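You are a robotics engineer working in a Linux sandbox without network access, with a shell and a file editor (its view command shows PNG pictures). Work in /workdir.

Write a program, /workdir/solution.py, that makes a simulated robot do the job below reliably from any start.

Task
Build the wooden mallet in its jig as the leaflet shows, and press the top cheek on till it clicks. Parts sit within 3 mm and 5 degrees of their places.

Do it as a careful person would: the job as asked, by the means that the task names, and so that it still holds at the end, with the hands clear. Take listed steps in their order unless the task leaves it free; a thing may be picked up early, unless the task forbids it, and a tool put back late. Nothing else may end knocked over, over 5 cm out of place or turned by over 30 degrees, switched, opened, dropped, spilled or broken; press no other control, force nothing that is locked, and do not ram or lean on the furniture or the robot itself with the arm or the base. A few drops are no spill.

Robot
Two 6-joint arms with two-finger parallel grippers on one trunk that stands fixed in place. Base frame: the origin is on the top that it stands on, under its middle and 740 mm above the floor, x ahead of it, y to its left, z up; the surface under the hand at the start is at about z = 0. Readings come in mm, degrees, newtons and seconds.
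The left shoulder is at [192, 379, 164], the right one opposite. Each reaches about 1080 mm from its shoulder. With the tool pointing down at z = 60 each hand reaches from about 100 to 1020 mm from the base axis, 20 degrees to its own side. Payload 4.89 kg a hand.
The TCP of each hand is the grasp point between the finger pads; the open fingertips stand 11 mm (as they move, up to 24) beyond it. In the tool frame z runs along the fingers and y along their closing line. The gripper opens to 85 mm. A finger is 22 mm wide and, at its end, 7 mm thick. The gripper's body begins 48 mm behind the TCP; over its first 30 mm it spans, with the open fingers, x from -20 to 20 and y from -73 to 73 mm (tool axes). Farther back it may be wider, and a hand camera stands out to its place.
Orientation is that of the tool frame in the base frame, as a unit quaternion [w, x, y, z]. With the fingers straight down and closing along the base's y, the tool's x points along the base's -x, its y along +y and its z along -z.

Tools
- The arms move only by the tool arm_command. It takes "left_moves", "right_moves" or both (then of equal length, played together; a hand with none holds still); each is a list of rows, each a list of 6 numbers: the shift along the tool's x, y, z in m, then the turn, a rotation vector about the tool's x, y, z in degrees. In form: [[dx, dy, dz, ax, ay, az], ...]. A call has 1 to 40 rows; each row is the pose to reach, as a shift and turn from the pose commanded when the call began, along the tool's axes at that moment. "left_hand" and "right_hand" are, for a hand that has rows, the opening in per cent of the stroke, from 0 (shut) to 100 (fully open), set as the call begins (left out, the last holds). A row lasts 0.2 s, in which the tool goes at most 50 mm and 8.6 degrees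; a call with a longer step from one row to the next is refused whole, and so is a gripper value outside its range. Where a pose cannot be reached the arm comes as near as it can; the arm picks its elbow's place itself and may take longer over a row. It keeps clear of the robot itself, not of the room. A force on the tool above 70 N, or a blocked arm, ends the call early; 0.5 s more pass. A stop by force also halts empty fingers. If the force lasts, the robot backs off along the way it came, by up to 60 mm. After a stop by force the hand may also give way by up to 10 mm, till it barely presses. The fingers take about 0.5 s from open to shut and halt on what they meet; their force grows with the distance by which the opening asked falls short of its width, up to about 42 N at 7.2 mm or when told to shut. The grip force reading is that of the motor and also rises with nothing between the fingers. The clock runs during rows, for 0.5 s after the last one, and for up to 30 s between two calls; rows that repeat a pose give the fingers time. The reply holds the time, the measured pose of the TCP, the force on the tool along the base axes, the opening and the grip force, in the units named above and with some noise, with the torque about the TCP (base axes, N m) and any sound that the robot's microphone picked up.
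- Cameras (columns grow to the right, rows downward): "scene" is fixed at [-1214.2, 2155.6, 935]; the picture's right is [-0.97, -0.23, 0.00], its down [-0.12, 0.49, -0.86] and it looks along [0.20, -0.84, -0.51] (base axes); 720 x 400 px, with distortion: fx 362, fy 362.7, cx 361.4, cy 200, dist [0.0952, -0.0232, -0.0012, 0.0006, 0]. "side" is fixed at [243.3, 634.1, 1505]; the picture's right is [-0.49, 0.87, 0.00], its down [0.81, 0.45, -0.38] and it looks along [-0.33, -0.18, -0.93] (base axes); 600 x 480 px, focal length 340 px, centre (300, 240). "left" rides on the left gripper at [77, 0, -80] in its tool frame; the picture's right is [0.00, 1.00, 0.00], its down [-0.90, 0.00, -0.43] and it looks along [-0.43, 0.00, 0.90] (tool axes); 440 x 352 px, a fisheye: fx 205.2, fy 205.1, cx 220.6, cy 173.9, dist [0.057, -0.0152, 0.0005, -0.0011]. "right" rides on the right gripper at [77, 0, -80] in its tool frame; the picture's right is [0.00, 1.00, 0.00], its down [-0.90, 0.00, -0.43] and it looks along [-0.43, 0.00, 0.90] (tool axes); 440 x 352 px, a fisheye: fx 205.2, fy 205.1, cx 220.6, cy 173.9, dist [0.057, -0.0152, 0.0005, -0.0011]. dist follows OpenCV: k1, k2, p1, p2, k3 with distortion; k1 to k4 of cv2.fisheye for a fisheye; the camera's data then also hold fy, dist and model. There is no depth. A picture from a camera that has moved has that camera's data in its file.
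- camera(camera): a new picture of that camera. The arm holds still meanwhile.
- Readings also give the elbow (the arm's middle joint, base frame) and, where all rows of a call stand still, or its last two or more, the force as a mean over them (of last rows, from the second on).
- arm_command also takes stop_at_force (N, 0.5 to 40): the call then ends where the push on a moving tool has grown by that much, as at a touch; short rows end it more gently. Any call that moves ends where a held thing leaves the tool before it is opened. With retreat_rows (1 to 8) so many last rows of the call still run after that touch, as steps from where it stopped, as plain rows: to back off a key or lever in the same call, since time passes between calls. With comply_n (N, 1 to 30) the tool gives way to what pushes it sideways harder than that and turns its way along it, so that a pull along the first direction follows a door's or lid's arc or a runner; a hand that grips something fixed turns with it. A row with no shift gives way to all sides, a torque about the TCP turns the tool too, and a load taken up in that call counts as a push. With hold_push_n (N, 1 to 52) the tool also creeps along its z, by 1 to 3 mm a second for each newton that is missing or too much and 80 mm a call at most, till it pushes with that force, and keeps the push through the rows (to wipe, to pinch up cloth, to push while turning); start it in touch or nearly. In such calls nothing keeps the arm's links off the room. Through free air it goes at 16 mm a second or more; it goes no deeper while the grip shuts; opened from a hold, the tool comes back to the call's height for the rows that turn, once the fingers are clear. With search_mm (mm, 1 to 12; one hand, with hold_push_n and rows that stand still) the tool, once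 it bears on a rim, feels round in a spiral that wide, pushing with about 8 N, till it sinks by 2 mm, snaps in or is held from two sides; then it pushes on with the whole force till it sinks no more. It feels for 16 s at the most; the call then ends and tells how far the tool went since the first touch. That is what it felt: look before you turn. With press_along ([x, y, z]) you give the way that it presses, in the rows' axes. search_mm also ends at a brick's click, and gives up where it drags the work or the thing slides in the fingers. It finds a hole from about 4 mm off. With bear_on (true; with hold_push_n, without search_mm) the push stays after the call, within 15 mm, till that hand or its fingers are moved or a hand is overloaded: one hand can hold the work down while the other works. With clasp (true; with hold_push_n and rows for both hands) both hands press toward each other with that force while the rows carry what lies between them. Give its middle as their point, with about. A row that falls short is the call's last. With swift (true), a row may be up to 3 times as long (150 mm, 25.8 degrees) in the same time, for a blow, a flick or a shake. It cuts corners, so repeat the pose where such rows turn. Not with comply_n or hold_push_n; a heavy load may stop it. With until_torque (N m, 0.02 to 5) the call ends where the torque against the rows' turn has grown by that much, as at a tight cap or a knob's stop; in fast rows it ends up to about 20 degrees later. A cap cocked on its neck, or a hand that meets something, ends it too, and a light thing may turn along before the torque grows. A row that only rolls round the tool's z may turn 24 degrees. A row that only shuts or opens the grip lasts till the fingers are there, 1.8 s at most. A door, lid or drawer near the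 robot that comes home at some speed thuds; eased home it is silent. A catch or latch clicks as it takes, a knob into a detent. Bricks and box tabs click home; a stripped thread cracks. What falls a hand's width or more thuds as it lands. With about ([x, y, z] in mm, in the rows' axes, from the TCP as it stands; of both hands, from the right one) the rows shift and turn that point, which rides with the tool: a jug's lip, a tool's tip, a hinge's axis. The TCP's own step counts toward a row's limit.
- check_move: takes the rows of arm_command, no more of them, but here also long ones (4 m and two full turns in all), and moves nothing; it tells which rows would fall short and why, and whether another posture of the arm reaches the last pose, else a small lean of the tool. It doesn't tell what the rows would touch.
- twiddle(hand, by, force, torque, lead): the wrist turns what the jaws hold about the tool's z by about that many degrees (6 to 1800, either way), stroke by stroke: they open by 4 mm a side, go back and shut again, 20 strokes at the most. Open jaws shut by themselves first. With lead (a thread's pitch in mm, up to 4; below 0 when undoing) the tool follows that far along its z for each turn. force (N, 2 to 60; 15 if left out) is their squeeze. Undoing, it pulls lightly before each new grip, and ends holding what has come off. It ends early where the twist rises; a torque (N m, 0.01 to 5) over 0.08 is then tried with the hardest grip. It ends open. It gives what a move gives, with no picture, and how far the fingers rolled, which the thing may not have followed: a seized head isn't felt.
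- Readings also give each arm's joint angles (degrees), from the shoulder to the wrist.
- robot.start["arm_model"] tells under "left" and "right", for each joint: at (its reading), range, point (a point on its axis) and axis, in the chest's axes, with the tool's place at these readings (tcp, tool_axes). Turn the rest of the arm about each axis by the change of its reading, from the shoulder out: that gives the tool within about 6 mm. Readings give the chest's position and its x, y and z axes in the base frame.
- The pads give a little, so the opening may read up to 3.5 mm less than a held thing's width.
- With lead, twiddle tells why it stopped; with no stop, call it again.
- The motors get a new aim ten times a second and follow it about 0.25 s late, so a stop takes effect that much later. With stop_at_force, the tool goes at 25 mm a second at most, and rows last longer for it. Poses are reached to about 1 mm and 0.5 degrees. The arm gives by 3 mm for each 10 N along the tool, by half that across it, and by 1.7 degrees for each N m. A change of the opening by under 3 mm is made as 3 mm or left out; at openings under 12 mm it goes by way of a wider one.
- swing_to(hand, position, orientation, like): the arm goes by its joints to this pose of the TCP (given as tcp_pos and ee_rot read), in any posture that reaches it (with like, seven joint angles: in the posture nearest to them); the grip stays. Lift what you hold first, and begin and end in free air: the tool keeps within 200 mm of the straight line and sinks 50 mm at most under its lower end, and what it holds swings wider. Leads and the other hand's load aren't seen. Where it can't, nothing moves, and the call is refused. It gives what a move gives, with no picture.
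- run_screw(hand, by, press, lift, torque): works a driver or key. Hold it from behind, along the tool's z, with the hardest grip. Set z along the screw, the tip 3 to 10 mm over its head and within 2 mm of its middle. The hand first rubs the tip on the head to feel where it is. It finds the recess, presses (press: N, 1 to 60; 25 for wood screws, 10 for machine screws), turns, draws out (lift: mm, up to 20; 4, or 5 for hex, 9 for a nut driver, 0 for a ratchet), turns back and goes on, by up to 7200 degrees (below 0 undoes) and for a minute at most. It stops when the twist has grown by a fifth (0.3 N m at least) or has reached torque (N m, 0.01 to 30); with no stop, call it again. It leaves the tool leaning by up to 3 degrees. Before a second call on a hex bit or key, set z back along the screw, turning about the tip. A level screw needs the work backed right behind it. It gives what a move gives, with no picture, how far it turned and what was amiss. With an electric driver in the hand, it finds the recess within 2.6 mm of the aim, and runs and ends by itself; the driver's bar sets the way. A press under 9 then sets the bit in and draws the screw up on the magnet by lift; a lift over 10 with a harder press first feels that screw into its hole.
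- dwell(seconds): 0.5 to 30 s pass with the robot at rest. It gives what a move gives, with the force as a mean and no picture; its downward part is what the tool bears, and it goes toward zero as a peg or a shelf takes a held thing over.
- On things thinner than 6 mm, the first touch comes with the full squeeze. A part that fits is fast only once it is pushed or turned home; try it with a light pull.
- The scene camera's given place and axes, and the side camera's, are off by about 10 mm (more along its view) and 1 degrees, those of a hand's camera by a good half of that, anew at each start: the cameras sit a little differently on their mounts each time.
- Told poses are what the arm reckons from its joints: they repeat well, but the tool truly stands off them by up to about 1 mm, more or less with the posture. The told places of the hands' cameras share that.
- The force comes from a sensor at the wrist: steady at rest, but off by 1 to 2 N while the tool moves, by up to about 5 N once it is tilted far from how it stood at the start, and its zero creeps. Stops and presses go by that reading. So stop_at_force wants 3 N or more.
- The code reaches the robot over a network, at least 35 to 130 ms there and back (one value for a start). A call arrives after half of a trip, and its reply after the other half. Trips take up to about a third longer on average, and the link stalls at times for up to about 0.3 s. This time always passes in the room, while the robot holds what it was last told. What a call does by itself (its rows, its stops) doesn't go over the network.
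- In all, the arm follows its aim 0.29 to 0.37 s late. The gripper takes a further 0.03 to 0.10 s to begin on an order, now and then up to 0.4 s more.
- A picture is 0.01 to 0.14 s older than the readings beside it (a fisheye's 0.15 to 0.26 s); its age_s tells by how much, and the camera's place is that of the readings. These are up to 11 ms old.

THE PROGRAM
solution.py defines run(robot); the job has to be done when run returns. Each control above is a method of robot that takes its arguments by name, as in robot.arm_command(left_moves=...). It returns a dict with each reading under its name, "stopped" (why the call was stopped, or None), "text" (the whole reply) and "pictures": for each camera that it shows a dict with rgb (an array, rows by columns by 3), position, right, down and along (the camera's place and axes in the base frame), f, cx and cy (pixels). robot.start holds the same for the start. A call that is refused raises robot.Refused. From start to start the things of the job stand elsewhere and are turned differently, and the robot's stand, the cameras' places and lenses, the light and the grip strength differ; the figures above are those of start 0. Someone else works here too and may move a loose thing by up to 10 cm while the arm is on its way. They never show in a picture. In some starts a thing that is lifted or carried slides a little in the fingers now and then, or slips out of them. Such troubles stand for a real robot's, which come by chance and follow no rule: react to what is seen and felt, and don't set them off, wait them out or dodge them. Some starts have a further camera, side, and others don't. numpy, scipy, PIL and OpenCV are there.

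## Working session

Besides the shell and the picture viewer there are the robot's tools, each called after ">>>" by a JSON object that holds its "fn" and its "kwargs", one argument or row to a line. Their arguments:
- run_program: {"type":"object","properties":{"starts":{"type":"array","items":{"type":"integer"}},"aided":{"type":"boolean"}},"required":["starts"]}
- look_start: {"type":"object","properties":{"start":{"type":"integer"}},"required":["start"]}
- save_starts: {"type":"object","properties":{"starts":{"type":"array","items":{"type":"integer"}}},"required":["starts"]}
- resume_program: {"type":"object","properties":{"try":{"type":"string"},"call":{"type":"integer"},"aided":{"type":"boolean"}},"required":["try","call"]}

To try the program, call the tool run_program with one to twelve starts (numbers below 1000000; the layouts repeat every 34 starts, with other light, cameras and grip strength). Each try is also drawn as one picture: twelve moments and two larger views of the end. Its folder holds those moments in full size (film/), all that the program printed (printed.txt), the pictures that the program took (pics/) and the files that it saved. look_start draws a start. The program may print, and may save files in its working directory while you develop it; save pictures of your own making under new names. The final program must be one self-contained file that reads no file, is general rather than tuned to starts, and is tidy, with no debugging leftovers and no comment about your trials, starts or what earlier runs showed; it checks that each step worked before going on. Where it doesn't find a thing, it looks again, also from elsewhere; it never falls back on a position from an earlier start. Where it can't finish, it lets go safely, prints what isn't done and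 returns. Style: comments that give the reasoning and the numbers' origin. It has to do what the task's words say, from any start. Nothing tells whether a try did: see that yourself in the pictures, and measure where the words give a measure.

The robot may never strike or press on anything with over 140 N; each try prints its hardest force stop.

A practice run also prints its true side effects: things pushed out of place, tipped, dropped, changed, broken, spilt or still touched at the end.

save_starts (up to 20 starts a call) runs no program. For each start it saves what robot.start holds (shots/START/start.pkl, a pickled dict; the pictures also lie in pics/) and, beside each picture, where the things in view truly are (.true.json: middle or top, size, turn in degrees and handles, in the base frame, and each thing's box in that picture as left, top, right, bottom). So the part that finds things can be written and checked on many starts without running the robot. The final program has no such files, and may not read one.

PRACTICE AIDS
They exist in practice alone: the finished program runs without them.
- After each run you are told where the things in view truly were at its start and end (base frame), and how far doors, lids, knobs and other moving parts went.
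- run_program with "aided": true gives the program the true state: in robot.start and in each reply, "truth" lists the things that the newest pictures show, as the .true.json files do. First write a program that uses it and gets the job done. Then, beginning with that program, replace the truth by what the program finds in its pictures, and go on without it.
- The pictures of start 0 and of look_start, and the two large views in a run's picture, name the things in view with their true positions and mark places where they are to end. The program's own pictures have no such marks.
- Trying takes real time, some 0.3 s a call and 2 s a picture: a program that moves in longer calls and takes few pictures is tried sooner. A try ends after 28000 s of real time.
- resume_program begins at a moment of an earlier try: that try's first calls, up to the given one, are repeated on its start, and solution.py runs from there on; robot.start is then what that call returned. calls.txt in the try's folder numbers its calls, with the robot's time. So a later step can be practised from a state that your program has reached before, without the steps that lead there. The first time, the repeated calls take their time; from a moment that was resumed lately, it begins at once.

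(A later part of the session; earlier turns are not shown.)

>>> {"fn": "run_program", "kwargs": {
  "starts": [269,270,271,272,273,274,275,276,277,278]
}}

```text
start 269: the program ran to its end; ended at 333 s after 182 calls; force stops 0; side effects: none; picture: runs/038_start269/film.png
truly, at the start (base frame, mm): pegged mallet cheek middle [350.0, 813.0, 25.0], turned -138.0 degrees; mallet core block middle [395.0, 682.0, 10.0], turned -83.0 degrees; mallet core block middle [359.0, 254.0, 10.0], turned -108.0 degrees; mallet handle middle [408.0, 473.0, 9.0], turned -94.0 degrees; smooth mallet cheek middle [207.0, 197.0, 10.0], turned -142.0 degrees; new sanding sleeve middle [260.0, 75.0, 38.0], turned -90.0 degrees; spindle knob middle [290.0, -245.0, 166.0], turned -90.0 degrees; drum washer middle [290.0, -245.0, 149.0], turned -90.0 degrees; sander leaflet middle [599.0, -245.0, 133.0], turned -90.0 degrees; worn sanding sleeve middle [290.0, -245.0, 106.0], turned -90.0 degrees; spindle sanding machine middle [291.0, -245.0, 85.0], turned -90.0 degrees; mallet leaflet middle [591.0, 406.0, 133.0], turned -94.0 degrees
truly, at the end (base frame, mm): pegged mallet cheek middle [272.0, 566.0, 37.0], turned -90.0 degrees; mallet core block middle [312.0, 566.0, 41.0], turned -90.0 degrees; mallet core block middle [233.0, 566.0, 41.0], turned -90.0 degrees; mallet handle middle [272.0, 452.0, 40.0], turned -90.0 degrees; smooth mallet cheek middle [272.0, 566.0, 60.0], turned -90.0 degrees; spindle knob middle [290.0, -245.0, 166.0], turned -90.0 degrees; drum washer middle [290.0, -245.0, 149.0], turned -90.0 degrees; worn sanding sleeve middle [290.0, -245.0, 106.0], turned -90.0 degrees; sander leaflet middle [599.0, -245.0, 133.0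], turned -90.0 degrees; mallet leaflet middle [591.0, 406.0, 133.0], turned -94.0 degrees; spindle sanding machine middle [291.0, -245.0, 85.0], turned -90.0 degrees
The mallet is built, and its top cheek has clicked.

start 270: the program ran to its end; ended at 346 s after 190 calls; force stops 0; side effects: none; picture: runs/038_start270/film.png
truly, at the start (base frame, mm): pegged mallet cheek middle [234.0, 596.0, 25.0], turned 45.0 degrees; mallet core block middle [424.0, 694.0, 10.0], turned 146.0 degrees; mallet core block middle [416.0, 151.0, 10.0], turned -103.0 degrees; mallet handle middle [401.0, 418.0, 9.0], turned -74.0 degrees; smooth mallet cheek middle [192.0, 118.0, 10.0], turned -93.0 degrees; new sanding sleeve middle [260.0, -25.0, 38.0], turned -90.0 degrees; mallet leaflet middle [614.0, 368.0, 133.0], turned -93.0 degrees; spindle knob middle [290.0, -345.0, 166.0], turned -90.0 degrees; sander leaflet middle [599.0, -345.0, 133.0], turned -90.0 degrees; worn sanding sleeve middle [290.0, -345.0, 106.0], turned -90.0 degrees
truly, at the end (base frame, mm): pegged mallet cheek middle [273.0, 465.0, 37.0], turned -90.0 degrees; mallet core block middle [312.0, 466.0, 41.0], turned -90.0 degrees; mallet core block middle [233.0, 466.0, 41.0], turned -90.0 degrees; mallet handle middle [273.0, 352.0, 40.0], turned -90.0 degrees; smooth mallet cheek middle [273.0, 465.0, 60.0], turned -90.0 degrees; spindle knob middle [290.0, -345.0, 166.0], turned -90.0 degrees; drum washer middle [290.0, -345.0, 149.0], turned -90.0 degrees; worn sanding sleeve middle [290.0, -345.0, 106.0], turned -90.0 degrees; mallet leaflet middle [614.0, 368.0, 133.0], turned -93.0 degrees; sander leaflet middle [599.0, -345.0, 133.0], turned -90.0 degrees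; spindle sanding machine middle [291.0, -345.0, 85.0], turned -90.0 degrees
The mallet is built, and its top cheek has clicked.

start 271: the program ran to its end; ended at 424 s after 208 calls; force stops 0; side effects: none; picture: runs/038_start271/film.png
truly, at the start (base frame, mm): pegged mallet cheek middle [93.0, 643.0, 25.0], turned 33.0 degrees; mallet core block middle [356.0, 727.0, 10.0], turned 119.0 degrees; mallet core block middle [417.0, 245.0, 10.0], turned -64.0 degrees; mallet handle middle [408.0, 469.0, 9.0], turned -99.0 degrees; smooth mallet cheek middle [335.0, 146.0, 10.0], turned -91.0 degrees; new sanding sleeve middle [260.0, 75.0, 38.0], turned -90.0 degrees; spindle knob middle [290.0, -245.0, 166.0], turned -90.0 degrees; drum washer middle [290.0, -245.0, 149.0], turned -90.0 degrees; worn sanding sleeve middle [290.0, -245.0, 106.0], turned -90.0 degrees; spindle sanding machine middle [291.0, -245.0, 85.0], turned -90.0 degrees; sander leaflet middle [599.0, -245.0, 133.0], turned -90.0 degrees
truly, at the end (base frame, mm): pegged mallet cheek middle [273.0, 565.0, 37.0], turned -90.0 degrees; mallet core block middle [312.0, 565.0, 41.0], turned -90.0 degrees; mallet core block middle [234.0, 565.0, 41.0], turned -90.0 degrees; mallet handle middle [272.0, 453.0, 40.0], turned -91.0 degrees; smooth mallet cheek middle [273.0, 565.0, 60.0], turned 90.0 degrees; spindle knob middle [290.0, -245.0, 166.0], turned -90.0 degrees; drum washer middle [290.0, -245.0, 149.0], turned -90.0 degrees; mallet leaflet middle [587.0, 493.0, 133.0], turned -91.0 degrees; worn sanding sleeve middle [290.0, -245.0, 106.0], turned -90.0 degrees; sander leaflet middle [599.0, -245.0, 133.0], turned -90.0 degrees; spindle sanding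 machine middle [291.0, -245.0, 85.0], turned -90.0 degrees
pegged cheek: it is not where it was
The mallet is built, and its top cheek has clicked.

start 272: the program ran to its end; ended at 344 s after 182 calls; force stops 0; side effects: none; picture: runs/038_start272/film.png
truly, at the start (base frame, mm): pegged mallet cheek middle [215.0, 729.0, 25.0], turned -34.0 degrees; mallet core block middle [373.0, 687.0, 10.0], turned -104.0 degrees; mallet core block middle [428.0, 239.0, 10.0], turned -117.0 degrees; mallet handle middle [441.0, 454.0, 9.0], turned -81.0 degrees; smooth mallet cheek middle [181.0, 176.0, 10.0], turned 1.0 degrees; new sanding sleeve middle [260.0, 75.0, 38.0], turned -90.0 degrees; mallet leaflet middle [601.0, 365.0, 133.0], turned -90.0 degrees; spindle knob middle [290.0, -245.0, 166.0], turned -90.0 degrees; drum washer middle [290.0, -245.0, 149.0], turned -90.0 degrees; sander leaflet middle [599.0, -245.0, 133.0], turned -90.0 degrees; worn sanding sleeve middle [290.0, -245.0, 106.0], turned -90.0 degrees; spindle sanding machine middle [291.0, -245.0, 85.0], turned -90.0 degrees
truly, at the end (base frame, mm): pegged mallet cheek middle [272.0, 566.0, 37.0], turned -90.0 degrees; mallet core block middle [311.0, 566.0, 41.0], turned -90.0 degrees; mallet core block middle [232.0, 566.0, 41.0], turned -90.0 degrees; mallet handle middle [271.0, 452.0, 40.0], turned -90.0 degrees; smooth mallet cheek middle [272.0, 566.0, 60.0], turned 90.0 degrees; spindle knob middle [290.0, -245.0, 166.0], turned -90.0 degrees; drum washer middle [290.0, -245.0, 149.0], turned -90.0 degrees; worn sanding sleeve middle [290.0, -245.0, 106.0], turned -90.0 degrees; sander leaflet middle [599.0, -245.0, 133.0], turned -90.0 degrees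; spindle sanding machine middle [291.0, -245.0, 85.0], turned -90.0 degrees; mallet leaflet middle [601.0, 365.0, 133.0], turned -90.0 degrees
The mallet is built, and its top cheek has clicked.

start 273: the program ran to its end; ended at 603 s after 304 calls; force stops 0; side effects: none; picture: runs/038_start273/film.png
truly, at the start (base frame, mm): pegged mallet cheek middle [237.0, 599.0, 25.0], turned -119.0 degrees; mallet core block middle [362.0, 707.0, 10.0], turned 86.0 degrees; mallet core block middle [391.0, 183.0, 10.0], turned -105.0 degrees; mallet handle middle [403.0, 415.0, 9.0], turned -79.0 degrees; smooth mallet cheek middle [242.0, 107.0, 10.0], turned 39.0 degrees; new sanding sleeve middle [260.0, -25.0, 38.0], turned -90.0 degrees; spindle knob middle [290.0, -345.0, 166.0], turned -90.0 degrees; sander leaflet middle [599.0, -345.0, 133.0], turned -90.0 degrees; worn sanding sleeve middle [290.0, -345.0, 106.0], turned -90.0 degrees
truly, at the end (base frame, mm): pegged mallet cheek middle [273.0, 466.0, 37.0], turned 90.0 degrees; mallet core block middle [312.0, 466.0, 41.0], turned -90.0 degrees; mallet core block middle [234.0, 466.0, 41.0], turned -90.0 degrees; mallet handle middle [273.0, 352.0, 40.0], turned -90.0 degrees; smooth mallet cheek middle [273.0, 466.0, 60.0], turned 90.0 degrees; spindle knob middle [290.0, -345.0, 166.0], turned -90.0 degrees; drum washer middle [290.0, -345.0, 149.0], turned -90.0 degrees; mallet leaflet middle [609.0, 438.0, 133.0], turned -98.0 degrees; worn sanding sleeve middle [290.0, -345.0, 106.0], turned -90.0 degrees; sander leaflet middle [599.0, -345.0, 133.0], turned -90.0 degrees; spindle sanding machine middle [291.0, -345.0, 85.0], turned -90.0 degrees
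pegged cheek: it is not where it was
far block: the arm did not get to its goal (stopped in row 11 (left hand): the held thing left the tool; the commanded pose is now the measured one)
near block: the arm did not get to its goal (stopped in row 6 (left hand): the held thing left the tool; the commanded pose is now the measured one)
The mallet is built, and its top cheek has clicked.

start 274: the program ran to its end; ended at 588 s after 317 calls; force stops 0; side effects: none; picture: runs/038_start274/film.png
truly, at the start (base frame, mm): pegged mallet cheek middle [192.0, 716.0, 25.0], turned -94.0 degrees; mallet core block middle [424.0, 719.0, 10.0], turned -140.0 degrees; mallet core block middle [263.0, 217.0, 10.0], turned -64.0 degrees; mallet handle middle [403.0, 451.0, 9.0], turned -89.0 degrees; smooth mallet cheek middle [104.0, 203.0, 10.0], turned 169.0 degrees; mallet leaflet middle [563.0, 407.0, 133.0], turned -83.0 degrees; new sanding sleeve middle [260.0, 75.0, 38.0], turned -90.0 degrees; spindle knob middle [290.0, -245.0, 166.0], turned -90.0 degrees; drum washer middle [290.0, -245.0, 149.0], turned -90.0 degrees; sander leaflet middle [599.0, -245.0, 133.0], turned -90.0 degrees; worn sanding sleeve middle [290.0, -245.0, 106.0], turned -90.0 degrees; spindle sanding machine middle [291.0, -245.0, 85.0], turned -90.0 degrees
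truly, at the end (base frame, mm): pegged mallet cheek middle [273.0, 566.0, 37.0], turned -90.0 degrees; mallet core block middle [312.0, 566.0, 41.0], turned -90.0 degrees; mallet core block middle [234.0, 566.0, 41.0], turned -90.0 degrees; mallet handle middle [272.0, 452.0, 40.0], turned -90.0 degrees; smooth mallet cheek middle [273.0, 566.0, 60.0], turned -90.0 degrees; spindle knob middle [290.0, -245.0, 166.0], turned -90.0 degrees; drum washer middle [290.0, -245.0, 149.0], turned -90.0 degrees; worn sanding sleeve middle [290.0, -245.0, 106.0], turned -90.0 degrees; mallet leaflet middle [563.0, 407.0, 133.0], turned -83.0 degrees; sander leaflet middle [599.0, -245.0, 133.0], turned -90.0 degrees; spindle sanding machine middle [291.0, -245.0, 85.0], turned -90.0 degrees
pegged cheek: it is not where it was
near block: the arm did not get to its goal (stopped in row 8 (left hand): the held thing left the tool; the commanded pose is now the measured one)
handle: the arm did not get to its goal (stopped in row 4 (left hand): the held thing left the tool; the commanded pose is now the measured one)
The mallet is built, and its top cheek has clicked.

start 275: the program ran to its end; ended at 392 s after 221 calls; force stops 0; side effects: none; picture: runs/038_start275/film.png
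truly, at the start (base frame, mm): pegged mallet cheek middle [176.0, 697.0, 25.0], turned -111.0 degrees; mallet core block middle [454.0, 608.0, 10.0], turned -1.0 degrees; mallet core block middle [400.0, 80.0, 10.0], turned -118.0 degrees; mallet handle middle [410.0, 372.0, 9.0], turned -102.0 degrees; smooth mallet cheek middle [244.0, 93.0, 10.0], turned -100.0 degrees; new sanding sleeve middle [260.0, -25.0, 38.0], turned -90.0 degrees; mallet leaflet middle [624.0, 443.0, 133.0], turned -93.0 degrees; spindle knob middle [290.0, -345.0, 166.0], turned -90.0 degrees
truly, at the end (base frame, mm): pegged mallet cheek middle [273.0, 465.0, 37.0], turned 90.0 degrees; mallet core block middle [312.0, 465.0, 41.0], turned -90.0 degrees; mallet core block middle [233.0, 466.0, 41.0], turned -90.0 degrees; mallet handle middle [272.0, 352.0, 40.0], turned -90.0 degrees; smooth mallet cheek middle [273.0, 465.0, 60.0], turned -90.0 degrees; spindle knob middle [290.0, -345.0, 166.0], turned -90.0 degrees; drum washer middle [290.0, -345.0, 149.0], turned -90.0 degrees; mallet leaflet middle [624.0, 443.0, 133.0], turned -93.0 degrees; worn sanding sleeve middle [290.0, -345.0, 106.0], turned -90.0 degrees; sander leaflet middle [599.0, -345.0, 133.0], turned -90.0 degrees; spindle sanding machine middle [291.0, -345.0, 85.0], turned -90.0 degrees
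pegged cheek: it has slid in the fingers, and is put back
The mallet is built, and its top cheek has clicked.

start 276: the program ran to its end; ended at 444 s after 238 calls; force stops 0; side effects: none; picture: runs/038_start276/film.png
truly, at the start (base frame, mm): pegged mallet cheek middle [180.0, 693.0, 25.0], turned 84.0 degrees; mallet core block middle [349.0, 700.0, 10.0], turned -116.0 degrees; mallet core block middle [315.0, 216.0, 10.0], turned -62.0 degrees; mallet handle middle [402.0, 471.0, 9.0], turned -94.0 degrees; smooth mallet cheek middle [79.0, 270.0, 10.0], turned -126.0 degrees; spindle knob middle [290.0, -245.0, 166.0], turned -90.0 degrees; new sanding sleeve middle [260.0, 75.0, 38.0], turned -90.0 degrees; drum washer middle [290.0, -245.0, 149.0], turned -90.0 degrees; worn sanding sleeve middle [290.0, -245.0, 106.0], turned -90.0 degrees; spindle sanding machine middle [291.0, -245.0, 85.0], turned -90.0 degrees; sander leaflet middle [599.0, -245.0, 133.0], turned -90.0 degrees
truly, at the end (base frame, mm): pegged mallet cheek middle [272.0, 565.0, 37.0], turned 90.0 degrees; mallet core block middle [311.0, 566.0, 41.0], turned -90.0 degrees; mallet core block middle [233.0, 566.0, 41.0], turned -89.0 degrees; mallet handle middle [271.0, 452.0, 40.0], turned -90.0 degrees; smooth mallet cheek middle [272.0, 565.0, 60.0], turned -90.0 degrees; spindle knob middle [290.0, -245.0, 166.0], turned -90.0 degrees; drum washer middle [290.0, -245.0, 149.0], turned -90.0 degrees; mallet leaflet middle [560.0, 452.0, 133.0], turned -91.0 degrees; worn sanding sleeve middle [290.0, -245.0, 106.0], turned -90.0 degrees; sander leaflet middle [599.0, -245.0, 133.0], turned -90.0 degrees; spindle sanding machine middle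 [291.0, -245.0, 85.0], turned -90.0 degrees
top cheek: it has slid in the fingers, and is put back
top cheek: it has slid in the fingers, and is put back
The mallet is built, and its top cheek has clicked.

start 277: the program ran to its end; ended at 338 s after 182 calls; force stops 0; side effects: none; picture: runs/038_start277/film.png
truly, at the start (base frame, mm): pegged mallet cheek middle [63.0, 638.0, 25.0], turned 97.0 degrees; mallet core block middle [325.0, 735.0, 10.0], turned -59.0 degrees; mallet core block middle [417.0, 224.0, 10.0], turned -118.0 degrees; mallet handle middle [438.0, 450.0, 9.0], turned -94.0 degrees; smooth mallet cheek middle [293.0, 210.0, 10.0], turned 13.0 degrees; new sanding sleeve middle [260.0, 75.0, 38.0], turned -90.0 degrees; spindle knob middle [290.0, -245.0, 166.0], turned -90.0 degrees; drum washer middle [290.0, -245.0, 149.0], turned -90.0 degrees; sander leaflet middle [599.0, -245.0, 133.0], turned -90.0 degrees; worn sanding sleeve middle [290.0, -245.0, 106.0], turned -90.0 degrees; mallet leaflet middle [592.0, 408.0, 133.0], turned -91.0 degrees; spindle sanding machine middle [291.0, -245.0, 85.0], turned -90.0 degrees
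truly, at the end (base frame, mm): pegged mallet cheek middle [273.0, 565.0, 37.0], turned 90.0 degrees; mallet core block middle [312.0, 565.0, 41.0], turned -90.0 degrees; mallet core block middle [234.0, 566.0, 41.0], turned -90.0 degrees; mallet handle middle [272.0, 452.0, 40.0], turned -90.0 degrees; smooth mallet cheek middle [273.0, 565.0, 60.0], turned 90.0 degrees; spindle knob middle [290.0, -245.0, 166.0], turned -90.0 degrees; drum washer middle [290.0, -245.0, 149.0], turned -90.0 degrees; worn sanding sleeve middle [290.0, -245.0, 106.0], turned -90.0 degrees; sander leaflet middle [599.0, -245.0, 133.0], turned -90.0 degrees; mallet leaflet middle [592.0, 408.0, 133.0], turned -91.0 degrees; spindle sanding machine middle [291.0, -245.0, 85.0], turned -90.0 degrees
The mallet is built, and its top cheek has clicked.

start 278: the program ran to its end; ended at 525 s after 275 calls; force stops 0; side effects: none; picture: runs/038_start278/film.png
truly, at the start (base frame, mm): pegged mallet cheek middle [100.0, 657.0, 25.0], turned 7.0 degrees; mallet core block middle [292.0, 789.0, 10.0], turned 32.0 degrees; mallet core block middle [386.0, 204.0, 10.0], turned -117.0 degrees; mallet handle middle [437.0, 470.0, 9.0], turned 85.0 degrees; smooth mallet cheek middle [263.0, 193.0, 10.0], turned -103.0 degrees; mallet leaflet middle [605.0, 391.0, 133.0], turned -84.0 degrees; new sanding sleeve middle [260.0, 75.0, 38.0], turned -90.0 degrees; spindle knob middle [290.0, -245.0, 166.0], turned -90.0 degrees; drum washer middle [290.0, -245.0, 149.0], turned -90.0 degrees; worn sanding sleeve middle [290.0, -245.0, 106.0], turned -90.0 degrees; spindle sanding machine middle [291.0, -245.0, 85.0], turned -90.0 degrees
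truly, at the end (base frame, mm): pegged mallet cheek middle [273.0, 565.0, 37.0], turned -90.0 degrees; mallet core block middle [312.0, 565.0, 41.0], turned -91.0 degrees; mallet core block middle [234.0, 566.0, 41.0], turned -90.0 degrees; mallet handle middle [272.0, 452.0, 40.0], turned -90.0 degrees; smooth mallet cheek middle [273.0, 565.0, 60.0], turned -90.0 degrees; spindle knob middle [290.0, -245.0, 166.0], turned -90.0 degrees; drum washer middle [290.0, -245.0, 149.0], turned -90.0 degrees; worn sanding sleeve middle [290.0, -245.0, 106.0], turned -90.0 degrees; sander leaflet middle [599.0, -245.0, 133.0], turned -90.0 degrees; spindle sanding machine middle [291.0, -245.0, 85.0], turned -90.0 degrees; mallet leaflet middle [605.0, 391.0, 133.0], turned -84.0 degrees
pegged cheek: it did not come up
far block: it did not come up
far block: it did not come up
The mallet is built, and its top cheek has clicked.
```

```bash
cd /workdir && md5sum solution.py runs/038_start278/solution.py runs/036_start245/solution.py; for k in 'left the tool' 'did not come up' 'has slid' 'not where it was' 'met something' 'not between' ; do echo "$k: $(cat runs/03[678]_*/printed.txt | grep -c "$k") events in $(grep -l "$k" runs/03[678]_*/printed.txt | wc -l) tries"; done; echo "any: $(grep -l ':' runs/03[678]_*/printed.txt | wc -l)"; echo "drop or no lift: $(grep -lE 'left the tool|did not come up' runs/03[678]_*/printed.txt | wc -l)"
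python3 - <<'E'
from PIL import Image
import glob
runs=sorted(glob.glob('/workdir/runs/038_*'))+['/workdir/runs/037_start260','/workdir/runs/037_start263']
W=Image.new('RGB',(4*330,3*264))
for k,r in enumerate(runs):
    p=sorted(glob.glob(r+'/pics/*_left.png'))[-1]
    W.paste(Image.open(p).resize((330,264)),((k%4)*330,(k//4)*264))
W.save('/tmp/v.png')
E
```

```text
66cd27e1ede48df24a68f2cc7900acd2  solution.py
66cd27e1ede48df24a68f2cc7900acd2  runs/038_start278/solution.py
66cd27e1ede48df24a68f2cc7900acd2  runs/036_start245/solution.py
left the tool: 12 events in 9 tries
did not come up: 10 events in 7 tries
has slid: 3 events in 2 tries
not where it was: 7 events in 7 tries
met something: 1 events in 1 tries
not between: 1 events in 1 tries
any: 17
drop or no lift: 11
```

View /tmp/v.png

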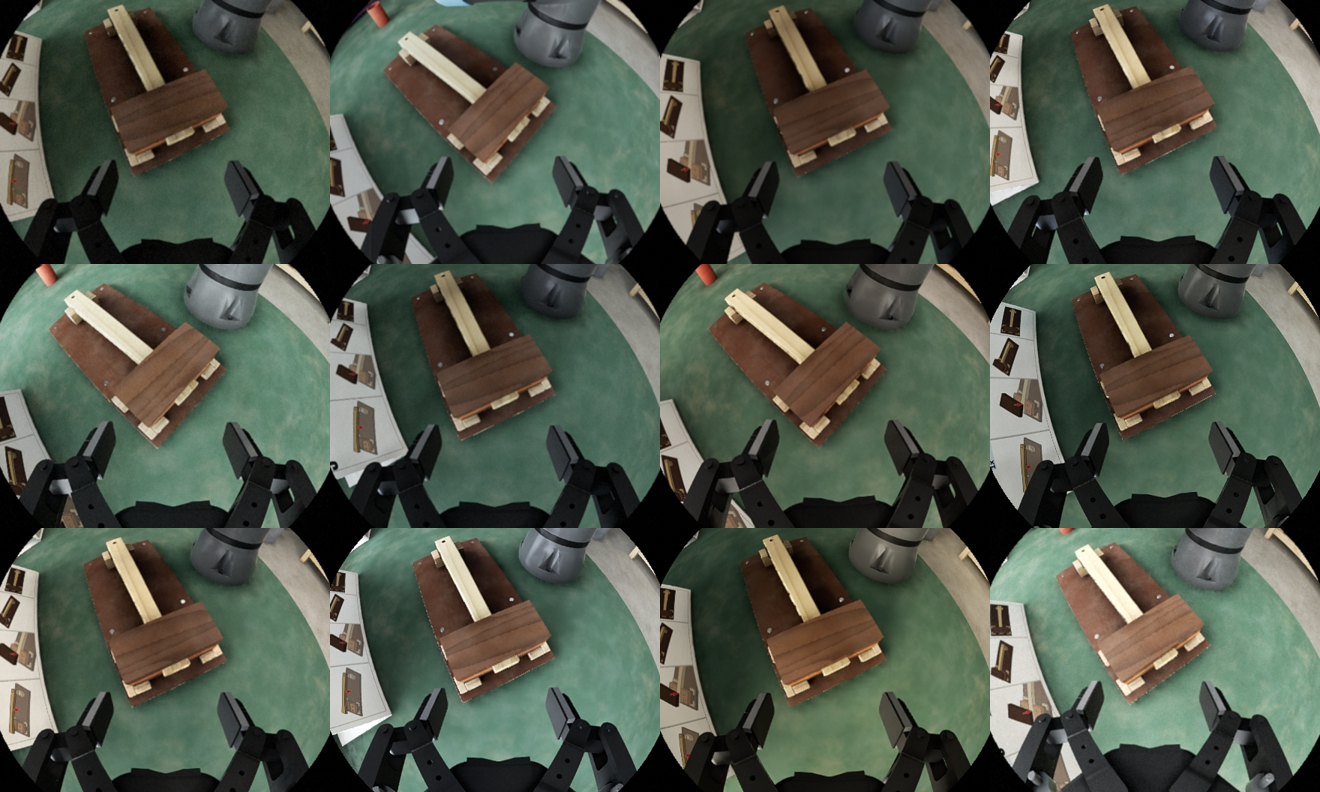

